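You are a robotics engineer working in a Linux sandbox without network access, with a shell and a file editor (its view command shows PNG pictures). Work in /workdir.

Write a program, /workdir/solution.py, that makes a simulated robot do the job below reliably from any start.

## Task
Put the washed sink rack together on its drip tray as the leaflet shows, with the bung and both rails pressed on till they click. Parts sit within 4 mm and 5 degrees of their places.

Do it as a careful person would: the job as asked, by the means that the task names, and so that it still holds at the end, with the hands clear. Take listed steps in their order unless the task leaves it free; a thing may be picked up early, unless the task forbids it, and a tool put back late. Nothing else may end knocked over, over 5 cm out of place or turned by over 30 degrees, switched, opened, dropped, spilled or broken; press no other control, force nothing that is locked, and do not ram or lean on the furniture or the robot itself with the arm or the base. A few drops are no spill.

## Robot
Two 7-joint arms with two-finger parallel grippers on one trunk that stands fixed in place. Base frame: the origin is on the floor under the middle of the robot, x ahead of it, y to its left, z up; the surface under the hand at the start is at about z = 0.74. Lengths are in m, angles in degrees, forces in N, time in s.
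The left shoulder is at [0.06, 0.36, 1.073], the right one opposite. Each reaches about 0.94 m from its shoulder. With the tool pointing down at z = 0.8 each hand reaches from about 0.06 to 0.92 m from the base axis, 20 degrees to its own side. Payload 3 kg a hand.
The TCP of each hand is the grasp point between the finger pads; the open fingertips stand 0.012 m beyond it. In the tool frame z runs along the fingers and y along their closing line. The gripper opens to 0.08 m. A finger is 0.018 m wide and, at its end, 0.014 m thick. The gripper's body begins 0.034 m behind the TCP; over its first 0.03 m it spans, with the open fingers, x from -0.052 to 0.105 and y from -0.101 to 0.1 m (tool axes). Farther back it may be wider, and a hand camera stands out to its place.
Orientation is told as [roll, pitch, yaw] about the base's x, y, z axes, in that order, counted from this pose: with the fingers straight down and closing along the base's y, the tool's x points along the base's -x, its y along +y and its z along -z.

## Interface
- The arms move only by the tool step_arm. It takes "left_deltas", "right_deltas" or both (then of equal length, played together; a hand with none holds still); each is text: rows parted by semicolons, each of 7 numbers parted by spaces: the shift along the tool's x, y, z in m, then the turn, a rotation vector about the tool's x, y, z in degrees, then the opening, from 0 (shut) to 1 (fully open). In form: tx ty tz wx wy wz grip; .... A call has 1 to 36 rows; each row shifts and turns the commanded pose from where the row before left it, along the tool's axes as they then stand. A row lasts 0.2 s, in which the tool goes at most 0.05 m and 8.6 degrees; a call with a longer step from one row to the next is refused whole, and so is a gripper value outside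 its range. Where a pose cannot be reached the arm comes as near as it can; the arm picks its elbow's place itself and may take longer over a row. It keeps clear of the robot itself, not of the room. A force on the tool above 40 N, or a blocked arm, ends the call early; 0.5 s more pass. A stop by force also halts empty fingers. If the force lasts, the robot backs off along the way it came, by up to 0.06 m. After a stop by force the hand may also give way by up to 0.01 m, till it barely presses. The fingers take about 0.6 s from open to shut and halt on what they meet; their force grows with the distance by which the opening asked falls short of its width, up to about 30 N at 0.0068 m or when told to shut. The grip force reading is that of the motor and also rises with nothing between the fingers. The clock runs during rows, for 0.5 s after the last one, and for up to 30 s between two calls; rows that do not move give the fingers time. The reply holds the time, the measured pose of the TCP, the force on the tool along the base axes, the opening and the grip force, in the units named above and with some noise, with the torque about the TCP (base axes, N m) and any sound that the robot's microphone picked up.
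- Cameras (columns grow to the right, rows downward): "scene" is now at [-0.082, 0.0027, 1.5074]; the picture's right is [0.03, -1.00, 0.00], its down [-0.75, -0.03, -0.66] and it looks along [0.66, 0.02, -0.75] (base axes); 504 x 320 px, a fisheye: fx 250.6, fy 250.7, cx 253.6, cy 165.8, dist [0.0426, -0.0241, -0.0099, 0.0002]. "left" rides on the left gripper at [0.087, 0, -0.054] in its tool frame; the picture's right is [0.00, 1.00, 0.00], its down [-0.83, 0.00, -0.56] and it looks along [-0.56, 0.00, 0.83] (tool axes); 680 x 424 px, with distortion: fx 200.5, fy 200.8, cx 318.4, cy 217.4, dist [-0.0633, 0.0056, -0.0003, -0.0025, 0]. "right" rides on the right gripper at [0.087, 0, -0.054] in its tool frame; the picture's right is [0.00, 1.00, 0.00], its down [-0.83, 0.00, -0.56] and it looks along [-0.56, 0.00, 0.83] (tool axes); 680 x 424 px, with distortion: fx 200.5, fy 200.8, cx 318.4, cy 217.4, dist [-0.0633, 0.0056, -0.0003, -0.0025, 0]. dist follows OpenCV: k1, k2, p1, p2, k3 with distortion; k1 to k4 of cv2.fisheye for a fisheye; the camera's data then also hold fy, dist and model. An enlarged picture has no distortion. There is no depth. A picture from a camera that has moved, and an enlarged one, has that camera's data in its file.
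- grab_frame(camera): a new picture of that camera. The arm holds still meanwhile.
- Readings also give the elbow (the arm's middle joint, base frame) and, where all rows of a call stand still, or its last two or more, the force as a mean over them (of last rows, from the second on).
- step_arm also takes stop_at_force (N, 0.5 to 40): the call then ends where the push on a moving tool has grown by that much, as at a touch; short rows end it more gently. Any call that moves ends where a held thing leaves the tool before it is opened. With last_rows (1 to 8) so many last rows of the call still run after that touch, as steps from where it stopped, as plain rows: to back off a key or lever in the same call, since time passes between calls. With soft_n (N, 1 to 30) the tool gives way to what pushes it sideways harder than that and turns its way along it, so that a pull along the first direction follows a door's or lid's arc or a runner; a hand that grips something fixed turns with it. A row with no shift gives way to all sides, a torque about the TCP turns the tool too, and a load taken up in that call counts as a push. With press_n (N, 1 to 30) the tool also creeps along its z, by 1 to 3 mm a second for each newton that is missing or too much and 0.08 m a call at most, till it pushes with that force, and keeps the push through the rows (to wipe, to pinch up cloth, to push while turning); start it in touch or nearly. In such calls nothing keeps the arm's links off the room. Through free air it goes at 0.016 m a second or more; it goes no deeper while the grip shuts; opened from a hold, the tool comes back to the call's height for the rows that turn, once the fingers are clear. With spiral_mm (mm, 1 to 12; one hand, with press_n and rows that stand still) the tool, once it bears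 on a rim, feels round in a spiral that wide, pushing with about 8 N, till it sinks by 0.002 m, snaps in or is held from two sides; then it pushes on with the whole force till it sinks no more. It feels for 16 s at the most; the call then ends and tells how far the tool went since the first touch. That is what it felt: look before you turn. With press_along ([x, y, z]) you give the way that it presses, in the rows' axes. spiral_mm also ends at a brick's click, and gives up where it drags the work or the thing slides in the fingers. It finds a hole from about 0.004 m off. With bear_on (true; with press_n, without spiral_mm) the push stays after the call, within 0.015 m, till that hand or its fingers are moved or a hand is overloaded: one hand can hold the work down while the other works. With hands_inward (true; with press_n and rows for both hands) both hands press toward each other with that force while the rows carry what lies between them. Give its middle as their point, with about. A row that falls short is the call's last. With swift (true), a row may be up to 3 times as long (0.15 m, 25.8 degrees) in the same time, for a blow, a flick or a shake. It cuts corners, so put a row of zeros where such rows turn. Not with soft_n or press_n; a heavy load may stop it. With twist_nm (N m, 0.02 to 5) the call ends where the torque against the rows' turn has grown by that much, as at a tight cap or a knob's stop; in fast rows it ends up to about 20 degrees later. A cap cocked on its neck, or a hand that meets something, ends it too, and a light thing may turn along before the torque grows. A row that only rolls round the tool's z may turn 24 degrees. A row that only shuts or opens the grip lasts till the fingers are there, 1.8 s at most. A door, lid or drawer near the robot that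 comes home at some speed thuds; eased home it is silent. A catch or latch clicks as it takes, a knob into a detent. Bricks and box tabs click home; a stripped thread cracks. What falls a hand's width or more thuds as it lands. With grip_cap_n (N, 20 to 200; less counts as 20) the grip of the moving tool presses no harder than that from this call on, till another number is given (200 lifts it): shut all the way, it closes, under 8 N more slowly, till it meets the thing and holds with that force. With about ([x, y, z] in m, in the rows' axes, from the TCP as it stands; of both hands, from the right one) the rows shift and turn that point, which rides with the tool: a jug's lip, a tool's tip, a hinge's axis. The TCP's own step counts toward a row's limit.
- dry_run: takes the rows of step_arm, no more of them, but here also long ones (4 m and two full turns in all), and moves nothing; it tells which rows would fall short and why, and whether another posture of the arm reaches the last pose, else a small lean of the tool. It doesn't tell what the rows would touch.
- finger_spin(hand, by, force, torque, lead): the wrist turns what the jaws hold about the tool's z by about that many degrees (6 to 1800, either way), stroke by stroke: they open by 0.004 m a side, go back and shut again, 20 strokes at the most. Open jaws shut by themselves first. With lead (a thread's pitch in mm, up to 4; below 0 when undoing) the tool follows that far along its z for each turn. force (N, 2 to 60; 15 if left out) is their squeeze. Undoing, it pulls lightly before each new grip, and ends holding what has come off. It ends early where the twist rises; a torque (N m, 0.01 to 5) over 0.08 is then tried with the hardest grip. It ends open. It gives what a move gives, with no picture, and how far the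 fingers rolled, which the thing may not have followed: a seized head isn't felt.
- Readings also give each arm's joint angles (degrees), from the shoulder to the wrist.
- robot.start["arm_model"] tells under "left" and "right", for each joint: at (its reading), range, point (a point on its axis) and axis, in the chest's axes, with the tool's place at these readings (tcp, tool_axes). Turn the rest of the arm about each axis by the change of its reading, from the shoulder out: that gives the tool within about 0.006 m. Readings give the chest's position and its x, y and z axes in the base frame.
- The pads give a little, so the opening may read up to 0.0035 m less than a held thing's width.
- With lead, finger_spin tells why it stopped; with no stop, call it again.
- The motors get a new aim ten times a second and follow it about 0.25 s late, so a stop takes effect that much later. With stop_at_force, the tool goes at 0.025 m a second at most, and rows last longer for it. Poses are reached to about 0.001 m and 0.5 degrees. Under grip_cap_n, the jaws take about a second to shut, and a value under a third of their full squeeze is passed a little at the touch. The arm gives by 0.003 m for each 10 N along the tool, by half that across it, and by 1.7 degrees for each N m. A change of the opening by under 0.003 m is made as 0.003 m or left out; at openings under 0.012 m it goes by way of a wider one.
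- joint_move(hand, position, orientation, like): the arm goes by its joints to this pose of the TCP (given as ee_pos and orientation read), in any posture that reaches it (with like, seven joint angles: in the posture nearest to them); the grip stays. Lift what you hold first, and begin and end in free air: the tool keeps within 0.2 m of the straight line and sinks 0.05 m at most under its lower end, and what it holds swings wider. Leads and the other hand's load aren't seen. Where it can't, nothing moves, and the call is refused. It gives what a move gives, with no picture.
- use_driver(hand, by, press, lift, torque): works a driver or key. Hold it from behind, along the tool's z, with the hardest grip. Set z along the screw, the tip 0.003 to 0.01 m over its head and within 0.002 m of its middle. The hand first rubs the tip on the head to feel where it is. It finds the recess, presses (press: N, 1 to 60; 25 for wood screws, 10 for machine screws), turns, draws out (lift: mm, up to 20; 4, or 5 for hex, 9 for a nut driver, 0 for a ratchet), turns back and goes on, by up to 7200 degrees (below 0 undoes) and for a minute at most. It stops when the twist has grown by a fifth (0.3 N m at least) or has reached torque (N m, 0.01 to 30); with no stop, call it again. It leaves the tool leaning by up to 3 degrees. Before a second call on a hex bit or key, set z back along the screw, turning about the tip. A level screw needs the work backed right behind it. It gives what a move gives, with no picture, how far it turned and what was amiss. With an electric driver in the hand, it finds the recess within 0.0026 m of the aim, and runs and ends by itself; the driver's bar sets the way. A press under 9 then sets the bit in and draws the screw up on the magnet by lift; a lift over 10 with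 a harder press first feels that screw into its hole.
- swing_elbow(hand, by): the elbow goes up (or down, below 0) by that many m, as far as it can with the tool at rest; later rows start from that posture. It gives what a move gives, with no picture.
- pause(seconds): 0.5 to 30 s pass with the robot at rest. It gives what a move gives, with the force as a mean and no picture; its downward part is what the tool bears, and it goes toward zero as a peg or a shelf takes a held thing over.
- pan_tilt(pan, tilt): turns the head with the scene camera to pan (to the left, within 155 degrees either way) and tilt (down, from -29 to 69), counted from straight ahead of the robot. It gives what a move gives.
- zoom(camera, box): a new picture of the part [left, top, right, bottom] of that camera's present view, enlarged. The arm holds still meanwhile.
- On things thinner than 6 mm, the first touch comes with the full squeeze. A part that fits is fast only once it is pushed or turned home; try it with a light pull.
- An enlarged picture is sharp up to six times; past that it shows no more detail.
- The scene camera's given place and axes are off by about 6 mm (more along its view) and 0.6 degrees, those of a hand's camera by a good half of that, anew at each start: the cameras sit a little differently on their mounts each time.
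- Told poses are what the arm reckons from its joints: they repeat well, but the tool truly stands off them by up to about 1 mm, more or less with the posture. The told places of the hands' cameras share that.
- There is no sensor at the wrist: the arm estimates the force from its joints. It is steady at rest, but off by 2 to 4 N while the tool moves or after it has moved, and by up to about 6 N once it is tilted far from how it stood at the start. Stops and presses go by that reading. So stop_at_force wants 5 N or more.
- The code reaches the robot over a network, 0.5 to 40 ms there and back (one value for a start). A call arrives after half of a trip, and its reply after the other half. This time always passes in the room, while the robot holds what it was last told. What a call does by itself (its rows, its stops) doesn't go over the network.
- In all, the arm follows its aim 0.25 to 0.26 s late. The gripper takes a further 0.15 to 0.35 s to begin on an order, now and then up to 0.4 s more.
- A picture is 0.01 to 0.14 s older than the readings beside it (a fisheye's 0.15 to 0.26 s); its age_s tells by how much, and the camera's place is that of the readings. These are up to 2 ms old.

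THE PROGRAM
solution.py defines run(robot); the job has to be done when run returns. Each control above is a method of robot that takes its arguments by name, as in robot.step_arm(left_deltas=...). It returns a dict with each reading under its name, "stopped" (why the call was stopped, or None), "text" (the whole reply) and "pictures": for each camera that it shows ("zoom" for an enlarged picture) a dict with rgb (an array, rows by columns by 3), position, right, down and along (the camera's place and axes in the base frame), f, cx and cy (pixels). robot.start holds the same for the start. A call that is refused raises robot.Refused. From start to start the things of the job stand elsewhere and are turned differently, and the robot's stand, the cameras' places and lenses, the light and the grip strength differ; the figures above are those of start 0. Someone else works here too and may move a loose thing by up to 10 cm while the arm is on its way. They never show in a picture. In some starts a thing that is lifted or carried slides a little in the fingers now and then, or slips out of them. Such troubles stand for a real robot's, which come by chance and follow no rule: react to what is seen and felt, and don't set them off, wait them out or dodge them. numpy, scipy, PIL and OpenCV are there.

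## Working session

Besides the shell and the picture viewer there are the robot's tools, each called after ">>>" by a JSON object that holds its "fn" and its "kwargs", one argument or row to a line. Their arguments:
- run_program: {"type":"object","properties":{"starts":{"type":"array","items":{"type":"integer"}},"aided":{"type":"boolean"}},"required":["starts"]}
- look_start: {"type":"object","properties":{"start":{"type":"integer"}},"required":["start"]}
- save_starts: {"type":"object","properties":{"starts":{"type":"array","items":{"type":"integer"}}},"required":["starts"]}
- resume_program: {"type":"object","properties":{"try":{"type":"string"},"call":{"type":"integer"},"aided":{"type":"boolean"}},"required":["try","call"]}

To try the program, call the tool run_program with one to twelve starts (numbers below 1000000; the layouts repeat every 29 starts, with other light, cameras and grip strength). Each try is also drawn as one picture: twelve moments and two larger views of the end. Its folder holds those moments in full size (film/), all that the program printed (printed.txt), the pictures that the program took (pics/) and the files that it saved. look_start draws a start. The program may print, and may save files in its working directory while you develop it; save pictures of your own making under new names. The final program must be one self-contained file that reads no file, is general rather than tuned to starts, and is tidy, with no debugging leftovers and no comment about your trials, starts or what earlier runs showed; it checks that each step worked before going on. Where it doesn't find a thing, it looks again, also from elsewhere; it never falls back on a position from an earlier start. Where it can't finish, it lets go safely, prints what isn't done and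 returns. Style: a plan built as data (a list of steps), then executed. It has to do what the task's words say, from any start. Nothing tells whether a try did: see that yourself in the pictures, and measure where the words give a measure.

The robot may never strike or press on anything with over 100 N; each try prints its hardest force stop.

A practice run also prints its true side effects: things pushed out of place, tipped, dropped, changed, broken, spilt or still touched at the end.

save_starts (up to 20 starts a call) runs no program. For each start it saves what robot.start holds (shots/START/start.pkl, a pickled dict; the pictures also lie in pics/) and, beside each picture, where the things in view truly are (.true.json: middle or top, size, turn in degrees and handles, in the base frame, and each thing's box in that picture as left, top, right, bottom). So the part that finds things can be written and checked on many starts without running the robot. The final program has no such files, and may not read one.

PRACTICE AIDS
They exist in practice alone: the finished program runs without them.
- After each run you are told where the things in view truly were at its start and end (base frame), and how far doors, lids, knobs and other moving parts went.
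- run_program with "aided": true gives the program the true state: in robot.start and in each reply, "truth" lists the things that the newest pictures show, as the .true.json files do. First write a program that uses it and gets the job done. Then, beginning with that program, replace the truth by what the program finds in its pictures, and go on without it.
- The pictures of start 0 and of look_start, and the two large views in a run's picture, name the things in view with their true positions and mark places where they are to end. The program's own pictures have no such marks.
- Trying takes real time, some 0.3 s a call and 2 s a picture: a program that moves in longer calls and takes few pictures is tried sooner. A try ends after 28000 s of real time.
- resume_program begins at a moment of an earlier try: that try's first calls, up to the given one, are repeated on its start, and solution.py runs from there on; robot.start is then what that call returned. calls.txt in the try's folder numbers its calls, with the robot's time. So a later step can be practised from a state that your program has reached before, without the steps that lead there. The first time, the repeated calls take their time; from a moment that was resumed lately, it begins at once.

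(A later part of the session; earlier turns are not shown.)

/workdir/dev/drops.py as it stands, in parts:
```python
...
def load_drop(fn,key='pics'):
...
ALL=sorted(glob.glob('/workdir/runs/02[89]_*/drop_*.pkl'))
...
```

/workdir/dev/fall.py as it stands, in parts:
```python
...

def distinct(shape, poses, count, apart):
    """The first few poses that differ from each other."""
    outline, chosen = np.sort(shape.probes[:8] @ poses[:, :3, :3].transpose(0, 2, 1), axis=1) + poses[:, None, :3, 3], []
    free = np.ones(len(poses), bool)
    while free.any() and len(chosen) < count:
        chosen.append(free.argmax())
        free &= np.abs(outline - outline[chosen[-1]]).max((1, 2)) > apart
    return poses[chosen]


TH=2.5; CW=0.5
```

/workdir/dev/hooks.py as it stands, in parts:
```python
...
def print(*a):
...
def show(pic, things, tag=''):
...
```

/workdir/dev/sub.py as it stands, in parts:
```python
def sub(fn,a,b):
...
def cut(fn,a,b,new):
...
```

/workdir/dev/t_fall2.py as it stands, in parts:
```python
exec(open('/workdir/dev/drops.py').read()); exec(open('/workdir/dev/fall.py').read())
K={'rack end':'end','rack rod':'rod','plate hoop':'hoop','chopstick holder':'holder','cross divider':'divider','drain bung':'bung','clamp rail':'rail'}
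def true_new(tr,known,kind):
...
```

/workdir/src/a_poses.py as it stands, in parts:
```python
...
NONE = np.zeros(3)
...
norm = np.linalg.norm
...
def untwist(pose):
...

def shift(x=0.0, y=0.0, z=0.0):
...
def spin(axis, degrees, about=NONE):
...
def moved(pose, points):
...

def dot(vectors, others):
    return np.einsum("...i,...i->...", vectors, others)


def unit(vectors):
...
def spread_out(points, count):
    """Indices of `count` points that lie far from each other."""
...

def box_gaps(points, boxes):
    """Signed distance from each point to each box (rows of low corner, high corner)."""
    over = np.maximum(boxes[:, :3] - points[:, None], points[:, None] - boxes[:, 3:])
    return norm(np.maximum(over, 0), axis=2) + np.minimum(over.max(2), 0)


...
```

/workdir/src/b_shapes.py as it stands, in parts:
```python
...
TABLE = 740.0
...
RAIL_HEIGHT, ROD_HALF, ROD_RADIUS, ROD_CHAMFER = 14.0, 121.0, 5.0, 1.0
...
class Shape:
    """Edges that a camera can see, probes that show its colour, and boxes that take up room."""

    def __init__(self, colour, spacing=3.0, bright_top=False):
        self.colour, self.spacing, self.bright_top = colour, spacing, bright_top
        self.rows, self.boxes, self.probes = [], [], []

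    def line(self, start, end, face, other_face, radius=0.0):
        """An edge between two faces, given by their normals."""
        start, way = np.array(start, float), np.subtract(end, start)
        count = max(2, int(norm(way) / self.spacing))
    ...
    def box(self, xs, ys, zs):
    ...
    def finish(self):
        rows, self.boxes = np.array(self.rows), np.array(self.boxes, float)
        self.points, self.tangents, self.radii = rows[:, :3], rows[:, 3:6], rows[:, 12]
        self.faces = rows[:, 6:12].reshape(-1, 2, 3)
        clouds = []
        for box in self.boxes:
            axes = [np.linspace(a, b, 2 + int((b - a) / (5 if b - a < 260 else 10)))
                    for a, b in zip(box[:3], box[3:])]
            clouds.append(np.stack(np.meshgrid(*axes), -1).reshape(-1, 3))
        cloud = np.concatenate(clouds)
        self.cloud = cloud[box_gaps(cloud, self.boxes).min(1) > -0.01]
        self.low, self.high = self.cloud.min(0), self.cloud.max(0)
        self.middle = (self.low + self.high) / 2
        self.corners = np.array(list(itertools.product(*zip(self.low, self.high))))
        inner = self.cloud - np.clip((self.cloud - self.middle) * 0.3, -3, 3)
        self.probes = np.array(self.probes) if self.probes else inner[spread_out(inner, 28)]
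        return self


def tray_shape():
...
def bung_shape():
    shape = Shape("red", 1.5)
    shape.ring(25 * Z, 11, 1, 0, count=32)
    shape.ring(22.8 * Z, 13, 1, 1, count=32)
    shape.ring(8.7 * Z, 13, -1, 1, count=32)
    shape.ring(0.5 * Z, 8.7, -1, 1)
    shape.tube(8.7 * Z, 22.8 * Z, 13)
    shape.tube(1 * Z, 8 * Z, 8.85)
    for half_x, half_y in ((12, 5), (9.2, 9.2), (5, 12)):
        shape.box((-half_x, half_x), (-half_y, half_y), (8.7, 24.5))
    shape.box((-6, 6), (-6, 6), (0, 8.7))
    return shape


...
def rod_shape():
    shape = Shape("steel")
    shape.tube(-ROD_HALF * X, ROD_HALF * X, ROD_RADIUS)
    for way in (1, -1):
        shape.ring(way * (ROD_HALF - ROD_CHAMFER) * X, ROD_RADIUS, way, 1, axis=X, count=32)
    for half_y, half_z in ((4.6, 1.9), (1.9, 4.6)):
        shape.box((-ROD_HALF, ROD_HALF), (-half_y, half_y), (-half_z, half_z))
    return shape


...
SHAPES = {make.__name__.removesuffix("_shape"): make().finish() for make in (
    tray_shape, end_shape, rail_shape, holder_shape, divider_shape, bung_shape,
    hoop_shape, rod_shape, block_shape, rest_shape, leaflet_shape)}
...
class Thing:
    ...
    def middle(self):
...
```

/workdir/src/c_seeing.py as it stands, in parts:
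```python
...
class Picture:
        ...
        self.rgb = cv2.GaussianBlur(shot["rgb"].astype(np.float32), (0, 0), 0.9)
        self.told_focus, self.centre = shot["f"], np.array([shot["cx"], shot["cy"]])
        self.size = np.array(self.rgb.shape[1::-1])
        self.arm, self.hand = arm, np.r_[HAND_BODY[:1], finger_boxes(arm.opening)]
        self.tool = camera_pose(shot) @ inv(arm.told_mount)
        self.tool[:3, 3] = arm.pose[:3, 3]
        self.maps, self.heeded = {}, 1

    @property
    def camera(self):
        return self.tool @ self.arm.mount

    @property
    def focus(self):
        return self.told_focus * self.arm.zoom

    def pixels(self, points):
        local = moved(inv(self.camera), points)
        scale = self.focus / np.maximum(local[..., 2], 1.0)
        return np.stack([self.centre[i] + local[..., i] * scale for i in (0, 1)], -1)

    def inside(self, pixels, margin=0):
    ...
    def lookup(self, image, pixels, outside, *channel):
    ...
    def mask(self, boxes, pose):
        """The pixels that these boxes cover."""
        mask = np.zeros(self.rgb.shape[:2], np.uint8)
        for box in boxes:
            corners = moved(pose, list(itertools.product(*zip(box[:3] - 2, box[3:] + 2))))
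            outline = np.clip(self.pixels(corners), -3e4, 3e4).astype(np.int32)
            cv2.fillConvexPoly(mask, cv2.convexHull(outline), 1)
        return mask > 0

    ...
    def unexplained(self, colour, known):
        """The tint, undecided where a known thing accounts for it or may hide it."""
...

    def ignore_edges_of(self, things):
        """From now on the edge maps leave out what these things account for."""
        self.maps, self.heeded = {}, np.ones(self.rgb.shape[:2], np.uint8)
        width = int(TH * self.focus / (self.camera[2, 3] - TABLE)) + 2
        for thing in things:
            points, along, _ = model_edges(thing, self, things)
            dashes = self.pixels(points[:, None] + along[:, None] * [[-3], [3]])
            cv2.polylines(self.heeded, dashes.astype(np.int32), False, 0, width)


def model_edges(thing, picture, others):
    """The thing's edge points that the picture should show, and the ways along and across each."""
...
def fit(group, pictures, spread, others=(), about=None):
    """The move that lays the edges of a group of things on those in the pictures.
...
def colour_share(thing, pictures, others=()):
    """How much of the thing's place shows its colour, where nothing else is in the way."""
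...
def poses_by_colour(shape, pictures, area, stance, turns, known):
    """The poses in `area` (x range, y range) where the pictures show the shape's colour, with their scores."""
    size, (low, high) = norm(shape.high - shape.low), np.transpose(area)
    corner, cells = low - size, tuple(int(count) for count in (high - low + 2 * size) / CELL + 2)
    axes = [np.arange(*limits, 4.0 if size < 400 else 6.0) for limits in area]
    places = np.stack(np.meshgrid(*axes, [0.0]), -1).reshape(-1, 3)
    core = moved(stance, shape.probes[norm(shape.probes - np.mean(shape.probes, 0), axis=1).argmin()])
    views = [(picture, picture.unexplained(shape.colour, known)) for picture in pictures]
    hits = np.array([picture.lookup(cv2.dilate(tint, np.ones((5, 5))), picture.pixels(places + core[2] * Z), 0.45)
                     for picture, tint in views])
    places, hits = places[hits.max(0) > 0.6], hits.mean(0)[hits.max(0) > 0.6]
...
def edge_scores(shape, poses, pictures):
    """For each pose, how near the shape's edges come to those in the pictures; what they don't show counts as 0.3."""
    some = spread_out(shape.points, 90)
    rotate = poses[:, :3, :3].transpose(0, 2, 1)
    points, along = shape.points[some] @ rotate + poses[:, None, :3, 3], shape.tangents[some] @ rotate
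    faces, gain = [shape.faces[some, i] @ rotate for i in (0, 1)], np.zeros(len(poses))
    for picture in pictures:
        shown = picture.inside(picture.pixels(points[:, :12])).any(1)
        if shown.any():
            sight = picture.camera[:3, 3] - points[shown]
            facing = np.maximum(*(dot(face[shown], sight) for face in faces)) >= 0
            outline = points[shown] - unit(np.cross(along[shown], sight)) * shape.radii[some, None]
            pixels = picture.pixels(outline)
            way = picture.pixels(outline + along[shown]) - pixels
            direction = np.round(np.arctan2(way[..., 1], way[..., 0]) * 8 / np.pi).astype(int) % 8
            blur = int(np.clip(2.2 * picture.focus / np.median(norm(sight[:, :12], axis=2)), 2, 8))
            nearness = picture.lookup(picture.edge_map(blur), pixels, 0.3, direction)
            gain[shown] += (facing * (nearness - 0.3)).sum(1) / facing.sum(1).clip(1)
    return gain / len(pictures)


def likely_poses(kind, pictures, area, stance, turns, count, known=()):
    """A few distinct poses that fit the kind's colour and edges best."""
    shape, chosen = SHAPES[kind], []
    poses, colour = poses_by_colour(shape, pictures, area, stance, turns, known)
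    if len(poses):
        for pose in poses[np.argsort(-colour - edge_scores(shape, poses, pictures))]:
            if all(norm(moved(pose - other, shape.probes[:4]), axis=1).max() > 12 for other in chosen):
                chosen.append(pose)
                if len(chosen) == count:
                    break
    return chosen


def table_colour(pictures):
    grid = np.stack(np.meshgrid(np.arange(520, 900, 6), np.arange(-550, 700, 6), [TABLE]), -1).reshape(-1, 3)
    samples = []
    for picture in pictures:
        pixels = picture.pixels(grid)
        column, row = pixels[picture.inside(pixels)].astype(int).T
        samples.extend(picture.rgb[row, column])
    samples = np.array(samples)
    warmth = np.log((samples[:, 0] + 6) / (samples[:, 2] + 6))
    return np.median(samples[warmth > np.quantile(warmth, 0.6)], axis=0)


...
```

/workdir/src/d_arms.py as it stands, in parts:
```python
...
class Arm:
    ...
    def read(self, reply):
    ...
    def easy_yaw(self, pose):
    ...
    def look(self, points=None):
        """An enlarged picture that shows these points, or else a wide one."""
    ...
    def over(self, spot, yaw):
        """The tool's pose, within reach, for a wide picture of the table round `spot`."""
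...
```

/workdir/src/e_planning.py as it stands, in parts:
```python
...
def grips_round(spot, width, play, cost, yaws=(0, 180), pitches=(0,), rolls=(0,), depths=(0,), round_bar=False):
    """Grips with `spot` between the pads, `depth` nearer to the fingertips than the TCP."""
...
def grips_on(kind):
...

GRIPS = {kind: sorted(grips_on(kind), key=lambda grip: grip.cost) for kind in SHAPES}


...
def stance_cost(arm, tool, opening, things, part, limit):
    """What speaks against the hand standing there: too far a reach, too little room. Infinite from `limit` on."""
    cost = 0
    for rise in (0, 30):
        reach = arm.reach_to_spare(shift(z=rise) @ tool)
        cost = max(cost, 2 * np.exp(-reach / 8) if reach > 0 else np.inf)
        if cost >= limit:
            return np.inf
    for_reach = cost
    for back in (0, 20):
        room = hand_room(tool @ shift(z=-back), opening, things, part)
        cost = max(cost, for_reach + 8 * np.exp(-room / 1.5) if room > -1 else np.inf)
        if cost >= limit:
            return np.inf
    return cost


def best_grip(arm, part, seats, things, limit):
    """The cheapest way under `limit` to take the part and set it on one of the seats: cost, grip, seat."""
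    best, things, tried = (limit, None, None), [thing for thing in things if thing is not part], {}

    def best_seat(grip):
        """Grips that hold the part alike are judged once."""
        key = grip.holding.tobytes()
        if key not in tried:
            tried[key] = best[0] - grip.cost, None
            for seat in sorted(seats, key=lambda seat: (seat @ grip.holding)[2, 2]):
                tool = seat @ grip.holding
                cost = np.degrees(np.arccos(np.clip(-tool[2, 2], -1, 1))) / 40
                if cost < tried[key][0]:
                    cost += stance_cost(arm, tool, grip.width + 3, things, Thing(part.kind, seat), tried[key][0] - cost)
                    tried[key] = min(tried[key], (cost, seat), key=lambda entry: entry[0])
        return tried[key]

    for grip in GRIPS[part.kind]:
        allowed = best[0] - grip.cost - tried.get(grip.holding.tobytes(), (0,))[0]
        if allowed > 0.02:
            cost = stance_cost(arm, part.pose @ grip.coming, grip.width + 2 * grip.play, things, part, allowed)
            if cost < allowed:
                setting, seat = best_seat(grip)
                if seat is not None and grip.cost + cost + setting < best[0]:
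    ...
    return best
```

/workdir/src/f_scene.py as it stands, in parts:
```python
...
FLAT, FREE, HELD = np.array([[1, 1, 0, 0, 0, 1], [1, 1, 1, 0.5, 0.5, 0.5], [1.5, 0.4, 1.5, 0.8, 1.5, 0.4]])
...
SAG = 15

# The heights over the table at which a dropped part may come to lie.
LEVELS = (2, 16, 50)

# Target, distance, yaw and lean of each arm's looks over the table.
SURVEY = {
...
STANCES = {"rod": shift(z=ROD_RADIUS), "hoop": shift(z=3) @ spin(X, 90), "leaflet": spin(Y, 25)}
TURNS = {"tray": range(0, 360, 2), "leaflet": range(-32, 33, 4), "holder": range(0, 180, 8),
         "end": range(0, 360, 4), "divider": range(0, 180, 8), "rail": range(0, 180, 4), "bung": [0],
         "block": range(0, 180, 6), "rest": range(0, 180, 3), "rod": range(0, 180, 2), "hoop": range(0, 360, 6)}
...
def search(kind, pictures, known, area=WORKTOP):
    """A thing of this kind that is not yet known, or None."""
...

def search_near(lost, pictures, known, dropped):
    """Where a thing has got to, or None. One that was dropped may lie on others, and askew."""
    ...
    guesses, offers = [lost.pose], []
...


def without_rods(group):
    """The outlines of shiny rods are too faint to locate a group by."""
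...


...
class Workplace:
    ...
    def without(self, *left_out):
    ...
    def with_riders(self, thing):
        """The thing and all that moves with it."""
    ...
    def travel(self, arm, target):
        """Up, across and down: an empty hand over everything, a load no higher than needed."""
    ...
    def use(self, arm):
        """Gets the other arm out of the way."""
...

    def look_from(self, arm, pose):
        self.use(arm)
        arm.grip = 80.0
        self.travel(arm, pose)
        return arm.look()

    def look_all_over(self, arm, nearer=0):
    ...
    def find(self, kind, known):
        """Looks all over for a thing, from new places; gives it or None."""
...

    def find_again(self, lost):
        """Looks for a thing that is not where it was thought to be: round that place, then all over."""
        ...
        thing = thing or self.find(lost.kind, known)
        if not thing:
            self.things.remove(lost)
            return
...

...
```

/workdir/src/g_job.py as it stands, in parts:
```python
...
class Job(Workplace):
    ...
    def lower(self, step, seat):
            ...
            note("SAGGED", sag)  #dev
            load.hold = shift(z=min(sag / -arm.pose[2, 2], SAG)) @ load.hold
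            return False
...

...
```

```bash
cd /workdir; python3 - <<'EOF'
exec(open('/workdir/dev/sub.py').read())
sub('src/b_shapes.py','''    """Edges that a camera can see, probes that show its colour, and boxes that take up room."""
''','''    """Edges that a camera can see, probes that show its colour, boxes that take up room, marks that fix its pose."""
''')
sub('src/b_shapes.py','''        self.rows, self.boxes, self.probes = [], [], []
''','''        self.rows, self.boxes, self.probes, self.marks = [], [], [], []
''')
sub('src/b_shapes.py','''inner[spread_out(inner, 28)]
''','''inner[spread_out(inner, 28)]
        self.marks = np.array(self.marks) if self.marks else self.probes[:4]
        self.radius = norm(self.high - self.middle)
''')
sub('src/b_shapes.py','''    shape.box((-6, 6), (-6, 6), (0, 8.7))
''','''    shape.box((-6, 6), (-6, 6), (0, 8.7))
    shape.marks = [NONE, 25 * Z]
''')
sub('src/b_shapes.py','''        shape.box((-ROD_HALF, ROD_HALF), (-half_y, half_y), (-half_z, half_z))
''','''        shape.box((-ROD_HALF, ROD_HALF), (-half_y, half_y), (-half_z, half_z))
    shape.marks = [-ROD_HALF * X, ROD_HALF * X]
''')
sub('src/a_poses.py','''def dot(vectors, others):''','''def moved_by_each(poses, points):
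    return points @ poses[:, :3, :3].transpose(0, 2, 1) + poses[:, None, :3, 3]


def dot(vectors, others):''')
sub('src/c_seeing.py','''    def ignore_edges_of(self, things):
        """From now on the edge maps leave out what these things account for."""
        self.maps, self.heeded = {}, np.ones(self.rgb.shape[:2], np.uint8)
        width = int(TH * self.focus / (self.camera[2, 3] - TABLE)) + 2
        for thing in things:
            points, along, _ = model_edges(thing, self, things)
            dashes = self.pixels(points[:, None] + along[:, None] * [[-3], [3]])
            cv2.polylines(self.heeded, dashes.astype(np.int32), False, 0, width)
''','''    def ignore_edges_of(self, things):
        """From now on the edge maps leave out these things' edges, and the leaflet's print."""
        self.maps, self.heeded = {}, np.ones(self.rgb.shape[:2], np.uint8)
        width = int(2.5 * self.focus / (self.camera[2, 3] - TABLE)) + 2
        for thing in things:
            points, along, _ = model_edges(thing, self, things)
            dashes = self.pixels(points[:, None] + along[:, None] * [[-3], [3]])
            cv2.polylines(self.heeded, dashes.astype(np.int32), False, 0, width)
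            if thing.kind == "leaflet":
                self.heeded[self.mask(thing.shape.boxes, thing.pose)] = 0
''')
sub('src/c_seeing.py','''    size, (low, high) = norm(shape.high - shape.low), np.transpose(area)''','''    size, (low, high) = 2 * shape.radius, np.transpose(area)''')
sub('src/c_seeing.py','''    points, along = shape.points[some] @ rotate + poses[:, None, :3, 3], shape.tangents[some] @ rotate
''','''    points, along = moved_by_each(poses, shape.points[some]), shape.tangents[some] @ rotate
''')
cut('src/c_seeing.py','def likely_poses(','def table_colour(','''def distinct(shape, poses, count, apart):
    """The first few poses that differ from each other."""
    marks, left, chosen = moved_by_each(poses, shape.marks), np.ones(len(poses), bool), []
    while left.any() and len(chosen) < count:
        chosen.append(left.argmax())
        left &= norm(marks - marks[chosen[-1]], axis=2).max(1) > apart
    return poses[chosen]


def likely_poses(kind, pictures, area, stance, turns, count, known=()):
    """A few distinct poses that fit the kind's colour and edges best."""
    shape = SHAPES[kind]
    poses, colour = poses_by_colour(shape, pictures, area, stance, turns, known)
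    if not len(poses):
        return []
    return list(distinct(shape, poses[np.argsort(-colour - edge_scores(shape, poses, pictures))], count, 12))


def ground_under(things, spot):
    """A function that gives the height of the table and the things on it, for points round `spot`."""
    corner, heights = spot[:2] - 500, np.full((1000, 1000), TABLE, np.float32)
    boxes = [moved(thing.pose, box_corners(box))
             for thing in things if thing.kind != "leaflet" for box in thing.shape.boxes]
    for corners in sorted(boxes, key=lambda corners: corners[:, 2].max()):
        outline = np.round(corners[:, :2] - corner).astype(np.int32)
        cv2.fillConvexPoly(heights, cv2.convexHull(outline), corners[:, 2].max())
    return lambda points: cv2.remap(heights, (points[..., :2] - corner).astype(np.float32), None,
                                    cv2.INTER_NEAREST, borderMode=cv2.BORDER_REPLICATE)


def settle(shape, turns, places, ground, tip):
    """The shape's poses at rest with its middle over `places`: it tips downhill, at first by `tip` at a time."""
    some, poses = spread_out(shape.points, 80), np.tile(np.eye(4), (len(turns), 1, 1))
    for angle in [*np.geomspace(tip, 0.3, int(4 * np.log(4 * tip))), 0]:
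        points = (shape.points[some] - shape.middle) @ turns.transpose(0, 2, 1)
        heights = ground(points + places[:, None]) - points[..., 2] + np.abs(shape.radii[some])
        contacts = points[np.arange(len(points)), heights.argmax(1)]
        turns = Rotation.from_rotvec(angle * unit(np.cross(contacts, Z)), degrees=True).as_matrix() @ turns
    poses[:, :3, :3], poses[:, :3, 3] = turns, np.c_[places[:, :2], heights.max(1)] - turns @ shape.middle
    return poses


def fallen_poses(shape, pictures, spot, scatters, known):
    """The likeliest of many resting poses round `spot`, and their scores; good ones are varied again and again."""
    random, ground, count = np.random.default_rng(), ground_under(known, spot), 2500
    tints = [picture.unexplained(shape.colour, known) for picture in pictures]
    for picture in pictures:
        picture.ignore_edges_of(known)

    def scores(poses):
        probes = moved_by_each(poses, shape.probes)
        colours = [picture.lookup(tint, picture.pixels(probes), 0.45) for picture, tint in zip(pictures, tints)]
        return np.mean(colours, axis=(0, 2)) / 2 + edge_scores(shape, poses, pictures)

    def ranked(batches):
        return np.concatenate(batches)[np.argsort(-np.concatenate([scores(batch) for batch in batches]))]

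    poses = ranked([settle(shape, Rotation.random(count, random).as_matrix(),
                           random.normal(spot, scatter, (count, 3)), ground, 20) for scatter in scatters])
    for noise in (4, 2.5, 1.5, 0.7):
        best = distinct(shape, poses, 50, 2 * noise)
        poses = best[random.integers(len(best), size=count)]
        slides = random.normal(0, noise * shape.radius / 50, (count, 1)) * poses[:, :3, 0]
        places = random.normal(poses[:, :3] @ np.r_[shape.middle, 1] + slides, noise)
        turns = Rotation.from_rotvec(random.normal(0, noise / shape.radius, (count, 3))).as_matrix()
        poses = ranked([best, settle(shape, turns @ poses[:, :3, :3], places, ground, 3)])
    best = distinct(shape, poses, 6, 5)
    return best, scores(best)


''')
sub('src/c_seeing.py','''            corners = moved(pose, list(itertools.product(*zip(box[:3] - 2, box[3:] + 2))))
            outline = np.clip(self.pixels(corners), -3e4, 3e4).astype(np.int32)
''','''            outline = np.clip(self.pixels(moved(pose, box_corners(box, 2))), -3e4, 3e4).astype(np.int32)
''')
sub('src/a_poses.py','''def box_gaps(points, boxes):
    """Signed distance from each point to each box (rows of low corner, high corner)."""
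''','''def box_corners(box, grow=0):
    """A box is a row of its low corner and its high corner."""
    return np.array(list(itertools.product(*zip(box[:3] - grow, box[3:] + grow))))


def box_gaps(points, boxes):
    """Signed distance from each point to each box."""
''')
sub('src/b_shapes.py','''np.array(list(itertools.product(*zip(self.low, self.high))))''','''box_corners(np.r_[self.low, self.high])''')

cut('src/f_scene.py','# The heights over the table at which a dropped','# Target, distance','')
cut('src/f_scene.py','def search_near(','def without_rods(','''def search_near(lost, pictures, known):
    """Where a thing that was pushed has got to, or None."""
    kind, area, offers = lost.kind, [(value - 160, value + 160) for value in lost.middle[:2]], []
    stance = shift(z=TABLE) @ STANCES.get(kind, np.eye(4))
    for pose in [lost.pose, *likely_poses(kind, pictures, area, stance, TURNS[kind], 3, known)]:
        thing = Thing(kind, pose)
        found = fit([thing], pictures, 3 * FLAT, known, shift(*thing.middle))
        thing.pose = found.move @ pose
        share = colour_share(thing, pictures, known)
        note("  offer", kind, untwist(thing.pose), found.support, share, found.count)  #dev
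        if found.support > 0.42 and share > 0.5 and found.count > 60:
            offers.append((found.support + share / 2, thing))
    return max(offers, key=lambda offer: offer[0])[1] if offers else None


def search_fallen(kind, pictures, spot, scatters, known):
    """A part that came to rest round `spot`, whichever way up, or None."""
    shape = SHAPES[kind]
    poses, scores = fallen_poses(shape, pictures, spot, scatters, known)
    fits = [fit([Thing(kind, pose)], pictures, np.array([1, 1, 0.5, 0.5, 0.5, 1]), known,
                shift(*moved(pose, shape.middle))) for pose in poses]
    # Highlights draw more edges on steel than the model has, so its scores run higher and its fits tell little.
    if shape.colour == "steel":
        scores -= 0.25
    else:
        scores += [(found.support - 0.3) * found.count / max(1, *(other.count for other in fits)) / 2 for found in fits]
    pose = fits[scores.argmax()].move @ poses[scores.argmax()]
    note("  fallen", kind, moved(pose, shape.middle), pose[2, :3], np.round(100 * scores), fits[scores.argmax()].support)  #dev
    if kind == "rod":
        pose = pose @ spin(X, np.degrees(np.arctan2(-pose[2, 1], pose[2, 2])))
    if kind == "rail" and pose[2, 2] < 0:
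        pose = pose @ spin(X, 180, shape.middle)
    return Thing(kind, pose) if scores.max() > 0.55 else None


''')
cut('src/f_scene.py','    def find_again(self, lost):','        if not thing:\n            self.things.remove(lost)','''    def look_round(self, spot, turns, reach=None):
        """Pictures of the spot from several sides: wide ones, or enlarged to show this far round it."""
        arm = self.arms["left" if spot[1] > 60 else "right"]
        shown = spot + reach * np.array([X, -X, Y, -Y]) if reach else None
        return [self.look_from(arm, arm.over(spot, arm.easy_yaw(shift(*spot)) + turn * arm.sign), shown)
                for turn in turns]

    def find_pushed(self, lost, known):
        pictures = self.look_round(lost.middle, (45, -40))
        thing = search_near(lost, pictures, known)
        return thing or search_near(lost, pictures + self.look_round(lost.middle, (95, 5)), known)

    def find_fallen(self, lost, known):
        """Finds the part roughly in wide pictures, then well in enlarged ones."""
        pictures = self.look_round(lost.middle, (95, 45, -40))
        thing = search_fallen(lost.kind, pictures, lost.middle, np.geomspace(25, 110, 14), known)
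        show(pictures[-1], known + [thing] * bool(thing))  #dev
        if thing:
            pictures = self.look_round(thing.middle, (-50, 20, 90), thing.shape.radius + 25)
            thing = search_fallen(lost.kind, pictures, thing.middle, (3, 5, 8, 12), known)
            show(pictures[-1], known + [thing] * bool(thing))  #dev
        return thing

    def find_again(self, lost):
        """Looks for a thing that is not where it was thought to be: round that place, then all over."""
        note("LOST", lost.kind, lost.pose[:3, 3])  #dev
        group = self.with_riders(lost)
        known = self.without(*group)
        thing = None if lost in self.dropped else self.find_pushed(lost, known)
        if not thing and GRIPS[lost.kind]:
            thing = self.find_fallen(lost, known)
        thing = thing or self.find(lost.kind, known)
''')
sub('src/f_scene.py','''    def look_from(self, arm, pose):
        self.use(arm)
        arm.grip = 80.0
        self.travel(arm, pose)
        return arm.look()
''','''    def look_from(self, arm, pose, points=None):
        self.use(arm)
        arm.grip = 80.0
        self.travel(arm, pose)
        return arm.look(points)
''')

sub('src/e_planning.py','''GRIPS = {kind: sorted(grips_on(kind), key=lambda grip: grip.cost) for kind in SHAPES}
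''','''def steep_grips_on(kind):
    """Grips for a part that lies on its side: the hand tips over to stand it up."""
    pitches = [way * pitch for pitch in range(40, 91, 10) for way in (1, -1)]
    if kind == "bung":
        yield from grips_round((0, 0, 18), 26, 3, 0, range(0, 360, 10), (35, -35, 42, -42, 50, -50), depths=(6, 9, 12))
    if kind == "hoop":
        for x, z in itertools.product((39, -39), (45, 32)):
            yield from grips_round((x, 0, z), 6, 4, (45 - z) / 20, (90, 270), pitches, depths=(0, 5, 8, 9.5))
    if kind == "holder":
        for way, z in itertools.product((1, -1), (70, 55)):
            yield from grips_round((way * 24, 0, z), 50, 5, 0, pitches=pitches)
            yield from grips_round((0, way * 14, z), 70, 4, 0.5, (90, 270), pitches)


GRIPS, STEEP_GRIPS = ({kind: sorted(grips(kind), key=lambda grip: grip.cost) for kind in SHAPES}
                      for grips in (grips_on, steep_grips_on))
''')
sub('src/e_planning.py','''    for grip in GRIPS[part.kind]:
''','''    for grip in GRIPS[part.kind] + STEEP_GRIPS[part.kind] * part.tipped:
''')
sub('src/e_planning.py','''    cost = 0
    for rise in (0, 30):''','''    if tool[2, 2] > 0.05:
        return np.inf
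    cost = 0
    for rise in (0, 30):''')
sub('src/b_shapes.py','''    @property
    def extent(self):''','''    @property
    def tipped(self):
        return bool(self.pose[2, 2] < 0.85)

    @property
    def extent(self):''')
sub('src/g_job.py','''min(sag / -arm.pose[2, 2], SAG)''','''min(sag / max(-arm.pose[2, 2], 0.5), SAG)''')
EOF
cat > dev/t_fall.py <<'EOF'
exec(open('/workdir/dev/drops.py').read())
K={'rack end':'end','rack rod':'rod','plate hoop':'hoop','chopstick holder':'holder','cross divider':'divider','drain bung':'bung','clamp rail':'rail'}
def true_new(tr,known,kind):
    c={tuple(t['centre']):t for T in tr for t in (T or []) if K.get(t['name'])==kind}
    return [t for k,t in c.items() if all(norm(u.middle-np.array(k)*1000)>4 for u in known if u.kind==kind)]
def note(*a): L.append(a)
def report(th,T):
    if not th or not T: return 'none %s'%L[-1][4]
    t=min(T,key=lambda t:norm(np.array(t['centre'])*1000-th.middle))
    return '%d err %s tilt %d/%s'%(L[-1][4].max(),(th.middle-np.array(t['centre'])*1000).round(1),np.degrees(np.arccos(th.pose[2,0 if th.kind=='rod' else 2])),t['tilt'])
L=[]
for fn in [f for f in ALL if not sys.argv[1:] or any(re.search(a,f) for a in sys.argv[1:])]:
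    lost,known,P,tr=load_drop(fn); t0=time.time(); T=true_new(tr,known,lost.kind)
    th=search_fallen(lost.kind,P[:3],lost.middle,np.geomspace(25,110,14),known); r=report(th,T)+' %.0fs'%(time.time()-t0)
    if '029' in fn and th:
        th=search_fallen(lost.kind,load_drop(fn,'close')[2],th.middle,(3,5,8,12),known); r+=' | '+report(th,T)
    print(fn[-22:-4],lost.kind,r,flush=True)
    if th: pickle.dump((th.kind,th.pose,[(t.kind,t.pose) for t in known]),open('/tmp/fallen_%s_%s.pkl'%(fn.split('/')[-2],fn[-6:-4]),'wb'))
EOF
(OMP_NUM_THREADS=1 timeout 560 python3 dev/t_fall.py '029' > /tmp/a.txt 2>&1 &) ; OMP_NUM_THREADS=1 timeout 560 python3 dev/t_fall.py '028_' > /tmp/b.txt 2>&1; sleep 25; cat /tmp/a.txt /tmp/b.txt | cut -c1-150
```

```text
29_start11/drop_00 bung 93 err [-0.9  0.7  0.2] tilt 90/90 6s | 108 err [-0.9  0.9  0.8] tilt 89/90
29_start11/drop_05 rod 74 err [2.8 1.  0.9] tilt 75/105 7s | 75 err [2.7 1.1 0.9] tilt 75/105
29_start11/drop_13 hoop 71 err [ 2.8 -1.1 -0.3] tilt 80/79 6s | 81 err [-0.5 -0.9  0.1] tilt 79/79
29_start14/drop_00 bung 62 err [ 2.5 -1.3  1.8] tilt 66/0 5s | 72 err [ 3.1 -1.2  4.1] tilt 108/0
29_start14/drop_05 rod 70 err [ 3.5 -0.2  1.6] tilt 74/106 6s | 70 err [ 3.4 -0.4  1.7] tilt 74/106
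29_start14/drop_13 hoop 77 err [-1.9 -3.2  0.1] tilt 89/90 5s | 85 err [-0.8 -1.3  0.7] tilt 89/90
29_start16/drop_00 bung 89 err [-0.3 -0.1 -0.2] tilt 2/0 5s | 106 err [ 0.4 -0.5  0.4] tilt 5/0
29_start16/drop_05 rod 74 err [2.7 0.4 0.5] tilt 89/90 6s | 75 err [2.7 0.2 0.7] tilt 89/90
29_start16/drop_13 hoop 55 err [ 0.9 -3.2  3.4] tilt 63/71 6s | 64 err [ 2.  -0.7  5.9] tilt 58/71
29_start18/drop_00 bung 67 err [ 1.  -0.2  1.3] tilt 77/180 5s | 75 err [ 1.1 -0.1  1.4] tilt 79/180
29_start18/drop_05 rod 79 err [-0.6  0.2  0.2] tilt 88/92 6s | 79 err [-0.4  0.4  0.2] tilt 88/92
29_start18/drop_13 hoop 67 err [0.8 0.7 0.4] tilt 89/90 6s | 68 err [-2.6  2.9  1.7] tilt 89/90
029_start3/drop_00 bung 63 err [-1.5 -0.3  2.2] tilt 97/0 6s | 70 err [ 0.3 -0.8  1. ] tilt 90/0
029_start3/drop_05 rod 79 err [2.7 0.2 0.6] tilt 89/90 7s | 81 err [2.9 0.3 0.5] tilt 89/90
029_start3/drop_13 hoop 69 err [-2.4 -5.  -2.4] tilt 90/93 6s | 69 err [-1.1 -0.8 -1.6] tilt 90/93
029_start9/drop_00 bung 64 err [-2.7 -0.3  3.9] tilt 107/0 8s | 73 err [0.3 0.  1.1] tilt 90/0
029_start9/drop_05 rod 74 err [ 2.4 -1.1 -0.1] tilt 97/82 8s | 75 err [ 2.6 -0.7 -0.2] tilt 97/82
028_start0/drop_00 bung none [54. 53. 51. 50. 50. 51.] 7s
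028_start0/drop_03 rod 69 err [ 4.9 -0.2  3.1] tilt 74/106 6s
028_start0/drop_05 rod 81 err [ 2.5 -0.9  0.5] tilt 90/90 6s
028_start1/drop_00 bung 61 err [-3.8  0.9  0.8] tilt 89/180 7s
028_start1/drop_04 rod 81 err [2.8 0.2 0.8] tilt 90/90 6s
028_start1/drop_06 rod 69 err [-0.3 -0.9  0.7] tilt 75/76 6s
028_start1/drop_08 rod 66 err [3.5 0.7 1.7] tilt 70/109 6s
028_start1/drop_10 rail 120 err [-0.4 -0.2  0.2] tilt 0/0 6s
028_start1/drop_11 rail 94 err [ 0.4 -0.9  0.4] tilt 89/90 6s
028_start1/drop_14 holder 86 err [-0.1 -0.5 -0.2] tilt 0/0 6s
28_start10/drop_00 bung 88 err [ 0.7 -0.1  0.1] tilt 90/90 6s
28_start10/drop_02 end 116 err [ 0.1 -0.2  0.2] tilt 0/0 7s
28_start10/drop_11 rail 99 err [ 0.1 -1.1  0.4] tilt 6/173 6s
28_start10/drop_15 divider 80 err [ 0.5 -0.1 -0.1] tilt 87/92 6s
028_start4/drop_12 hoop 56 err [ 1.7  2.8 -0. ] tilt 116/116 6s
028_start4/drop_13 hoop 68 err [ 3.1 -0.2  0.1] tilt 85/79 6s
028_start7/drop_00 bung 91 err [0.4 0.3 0.1] tilt 89/90 7s
028_start7/drop_12 hoop 69 err [ 3.2 -0.   0.7] tilt 90/90 6s
028_start7/drop_13 hoop 69 err [2.9 0.3 1.5] tilt 94/90 7s
028_start8/drop_00 holder 91 err [ 0.8 -0.4 -0.3] tilt 0/0 8s
028_start8/drop_01 end 97 err [ 0.3  0.4 -0.3] tilt 89/90 9s
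028_start8/drop_02 end 103 err [ 0.5  1.  -0.5] tilt 0/0 8s
028_start8/drop_14 holder none [44. 42. 41. 39. 42. 40.] 8s
```

```bash
cd /workdir; ls; ls src dev old runs | head -150; wc -l src/*.py
```

```text
dev
old
pics
runs
shots
solution.py
src
start0
dev:
base.py
build.py
cam.py
drops.py
fall.py
fit0.pkl
fit0.py
fit1.pkl
fit1.py
geo.py
hooks.py
mont.py
off.py
ortho.py
raw.py
stat.py
sub.py
summ.py
sumry.py
t_cal.py
t_cal2.py
t_det.py
t_div.py
t_div2.py
t_dropview.py
t_end.py
t_fall.py
t_fall2.py
t_hand.py
t_lines.py
t_mem.py
t_plan.py
t_see.py
t_survey.py
t_top.py
t_v.py
x_dropdata.py
x_jam.py
x_survey.py
xbase.py

old:
src_draft
src_run020
src_run024
src_run025
src_run026
src_run027

runs:
002_start1
003_start0
004_start0
005_start0
006_start8
007_start8
008_start8
009_start8
010_start3
011_start3
012_start1
012_start10
012_start13
012_start2
012_start4
012_start8
013_start10
014_start10
015_start10
016_start10
017_start10
018_start0
018_start8
019_start0
020_start0
020_start1
020_start2
020_start3
021_start3
021_start4
021_start5
021_start6
022_start3
022_start4
022_start5
022_start6
022_start7
022_start9
023_start5
024_start10
024_start11
024_start12
024_start13
024_start14
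024_start5
025_start15
025_start16
025_start17
025_start18
025_start19
025_start5
026_start29
026_start30
026_start31
026_start32
026_start33
026_start34
026_start35
026_start36
026_start37
026_start38
026_start39
026_start40
027_start41
027_start42
027_start43
027_start44
027_start45
027_start46
028_start0
028_start1
028_start10
028_start4
028_start7
028_start8
029_start11
029_start14
029_start16
029_start18
029_start3
029_start9

src:
a_poses.py
b_shapes.py
c_seeing.py
d_arms.py
e_planning.py
f_scene.py
g_job.py
  104 src/a_poses.py
  274 src/b_shapes.py
  448 src/c_seeing.py
  157 src/d_arms.py
  135 src/e_planning.py
  291 src/f_scene.py
  407 src/g_job.py
 1816 total
```

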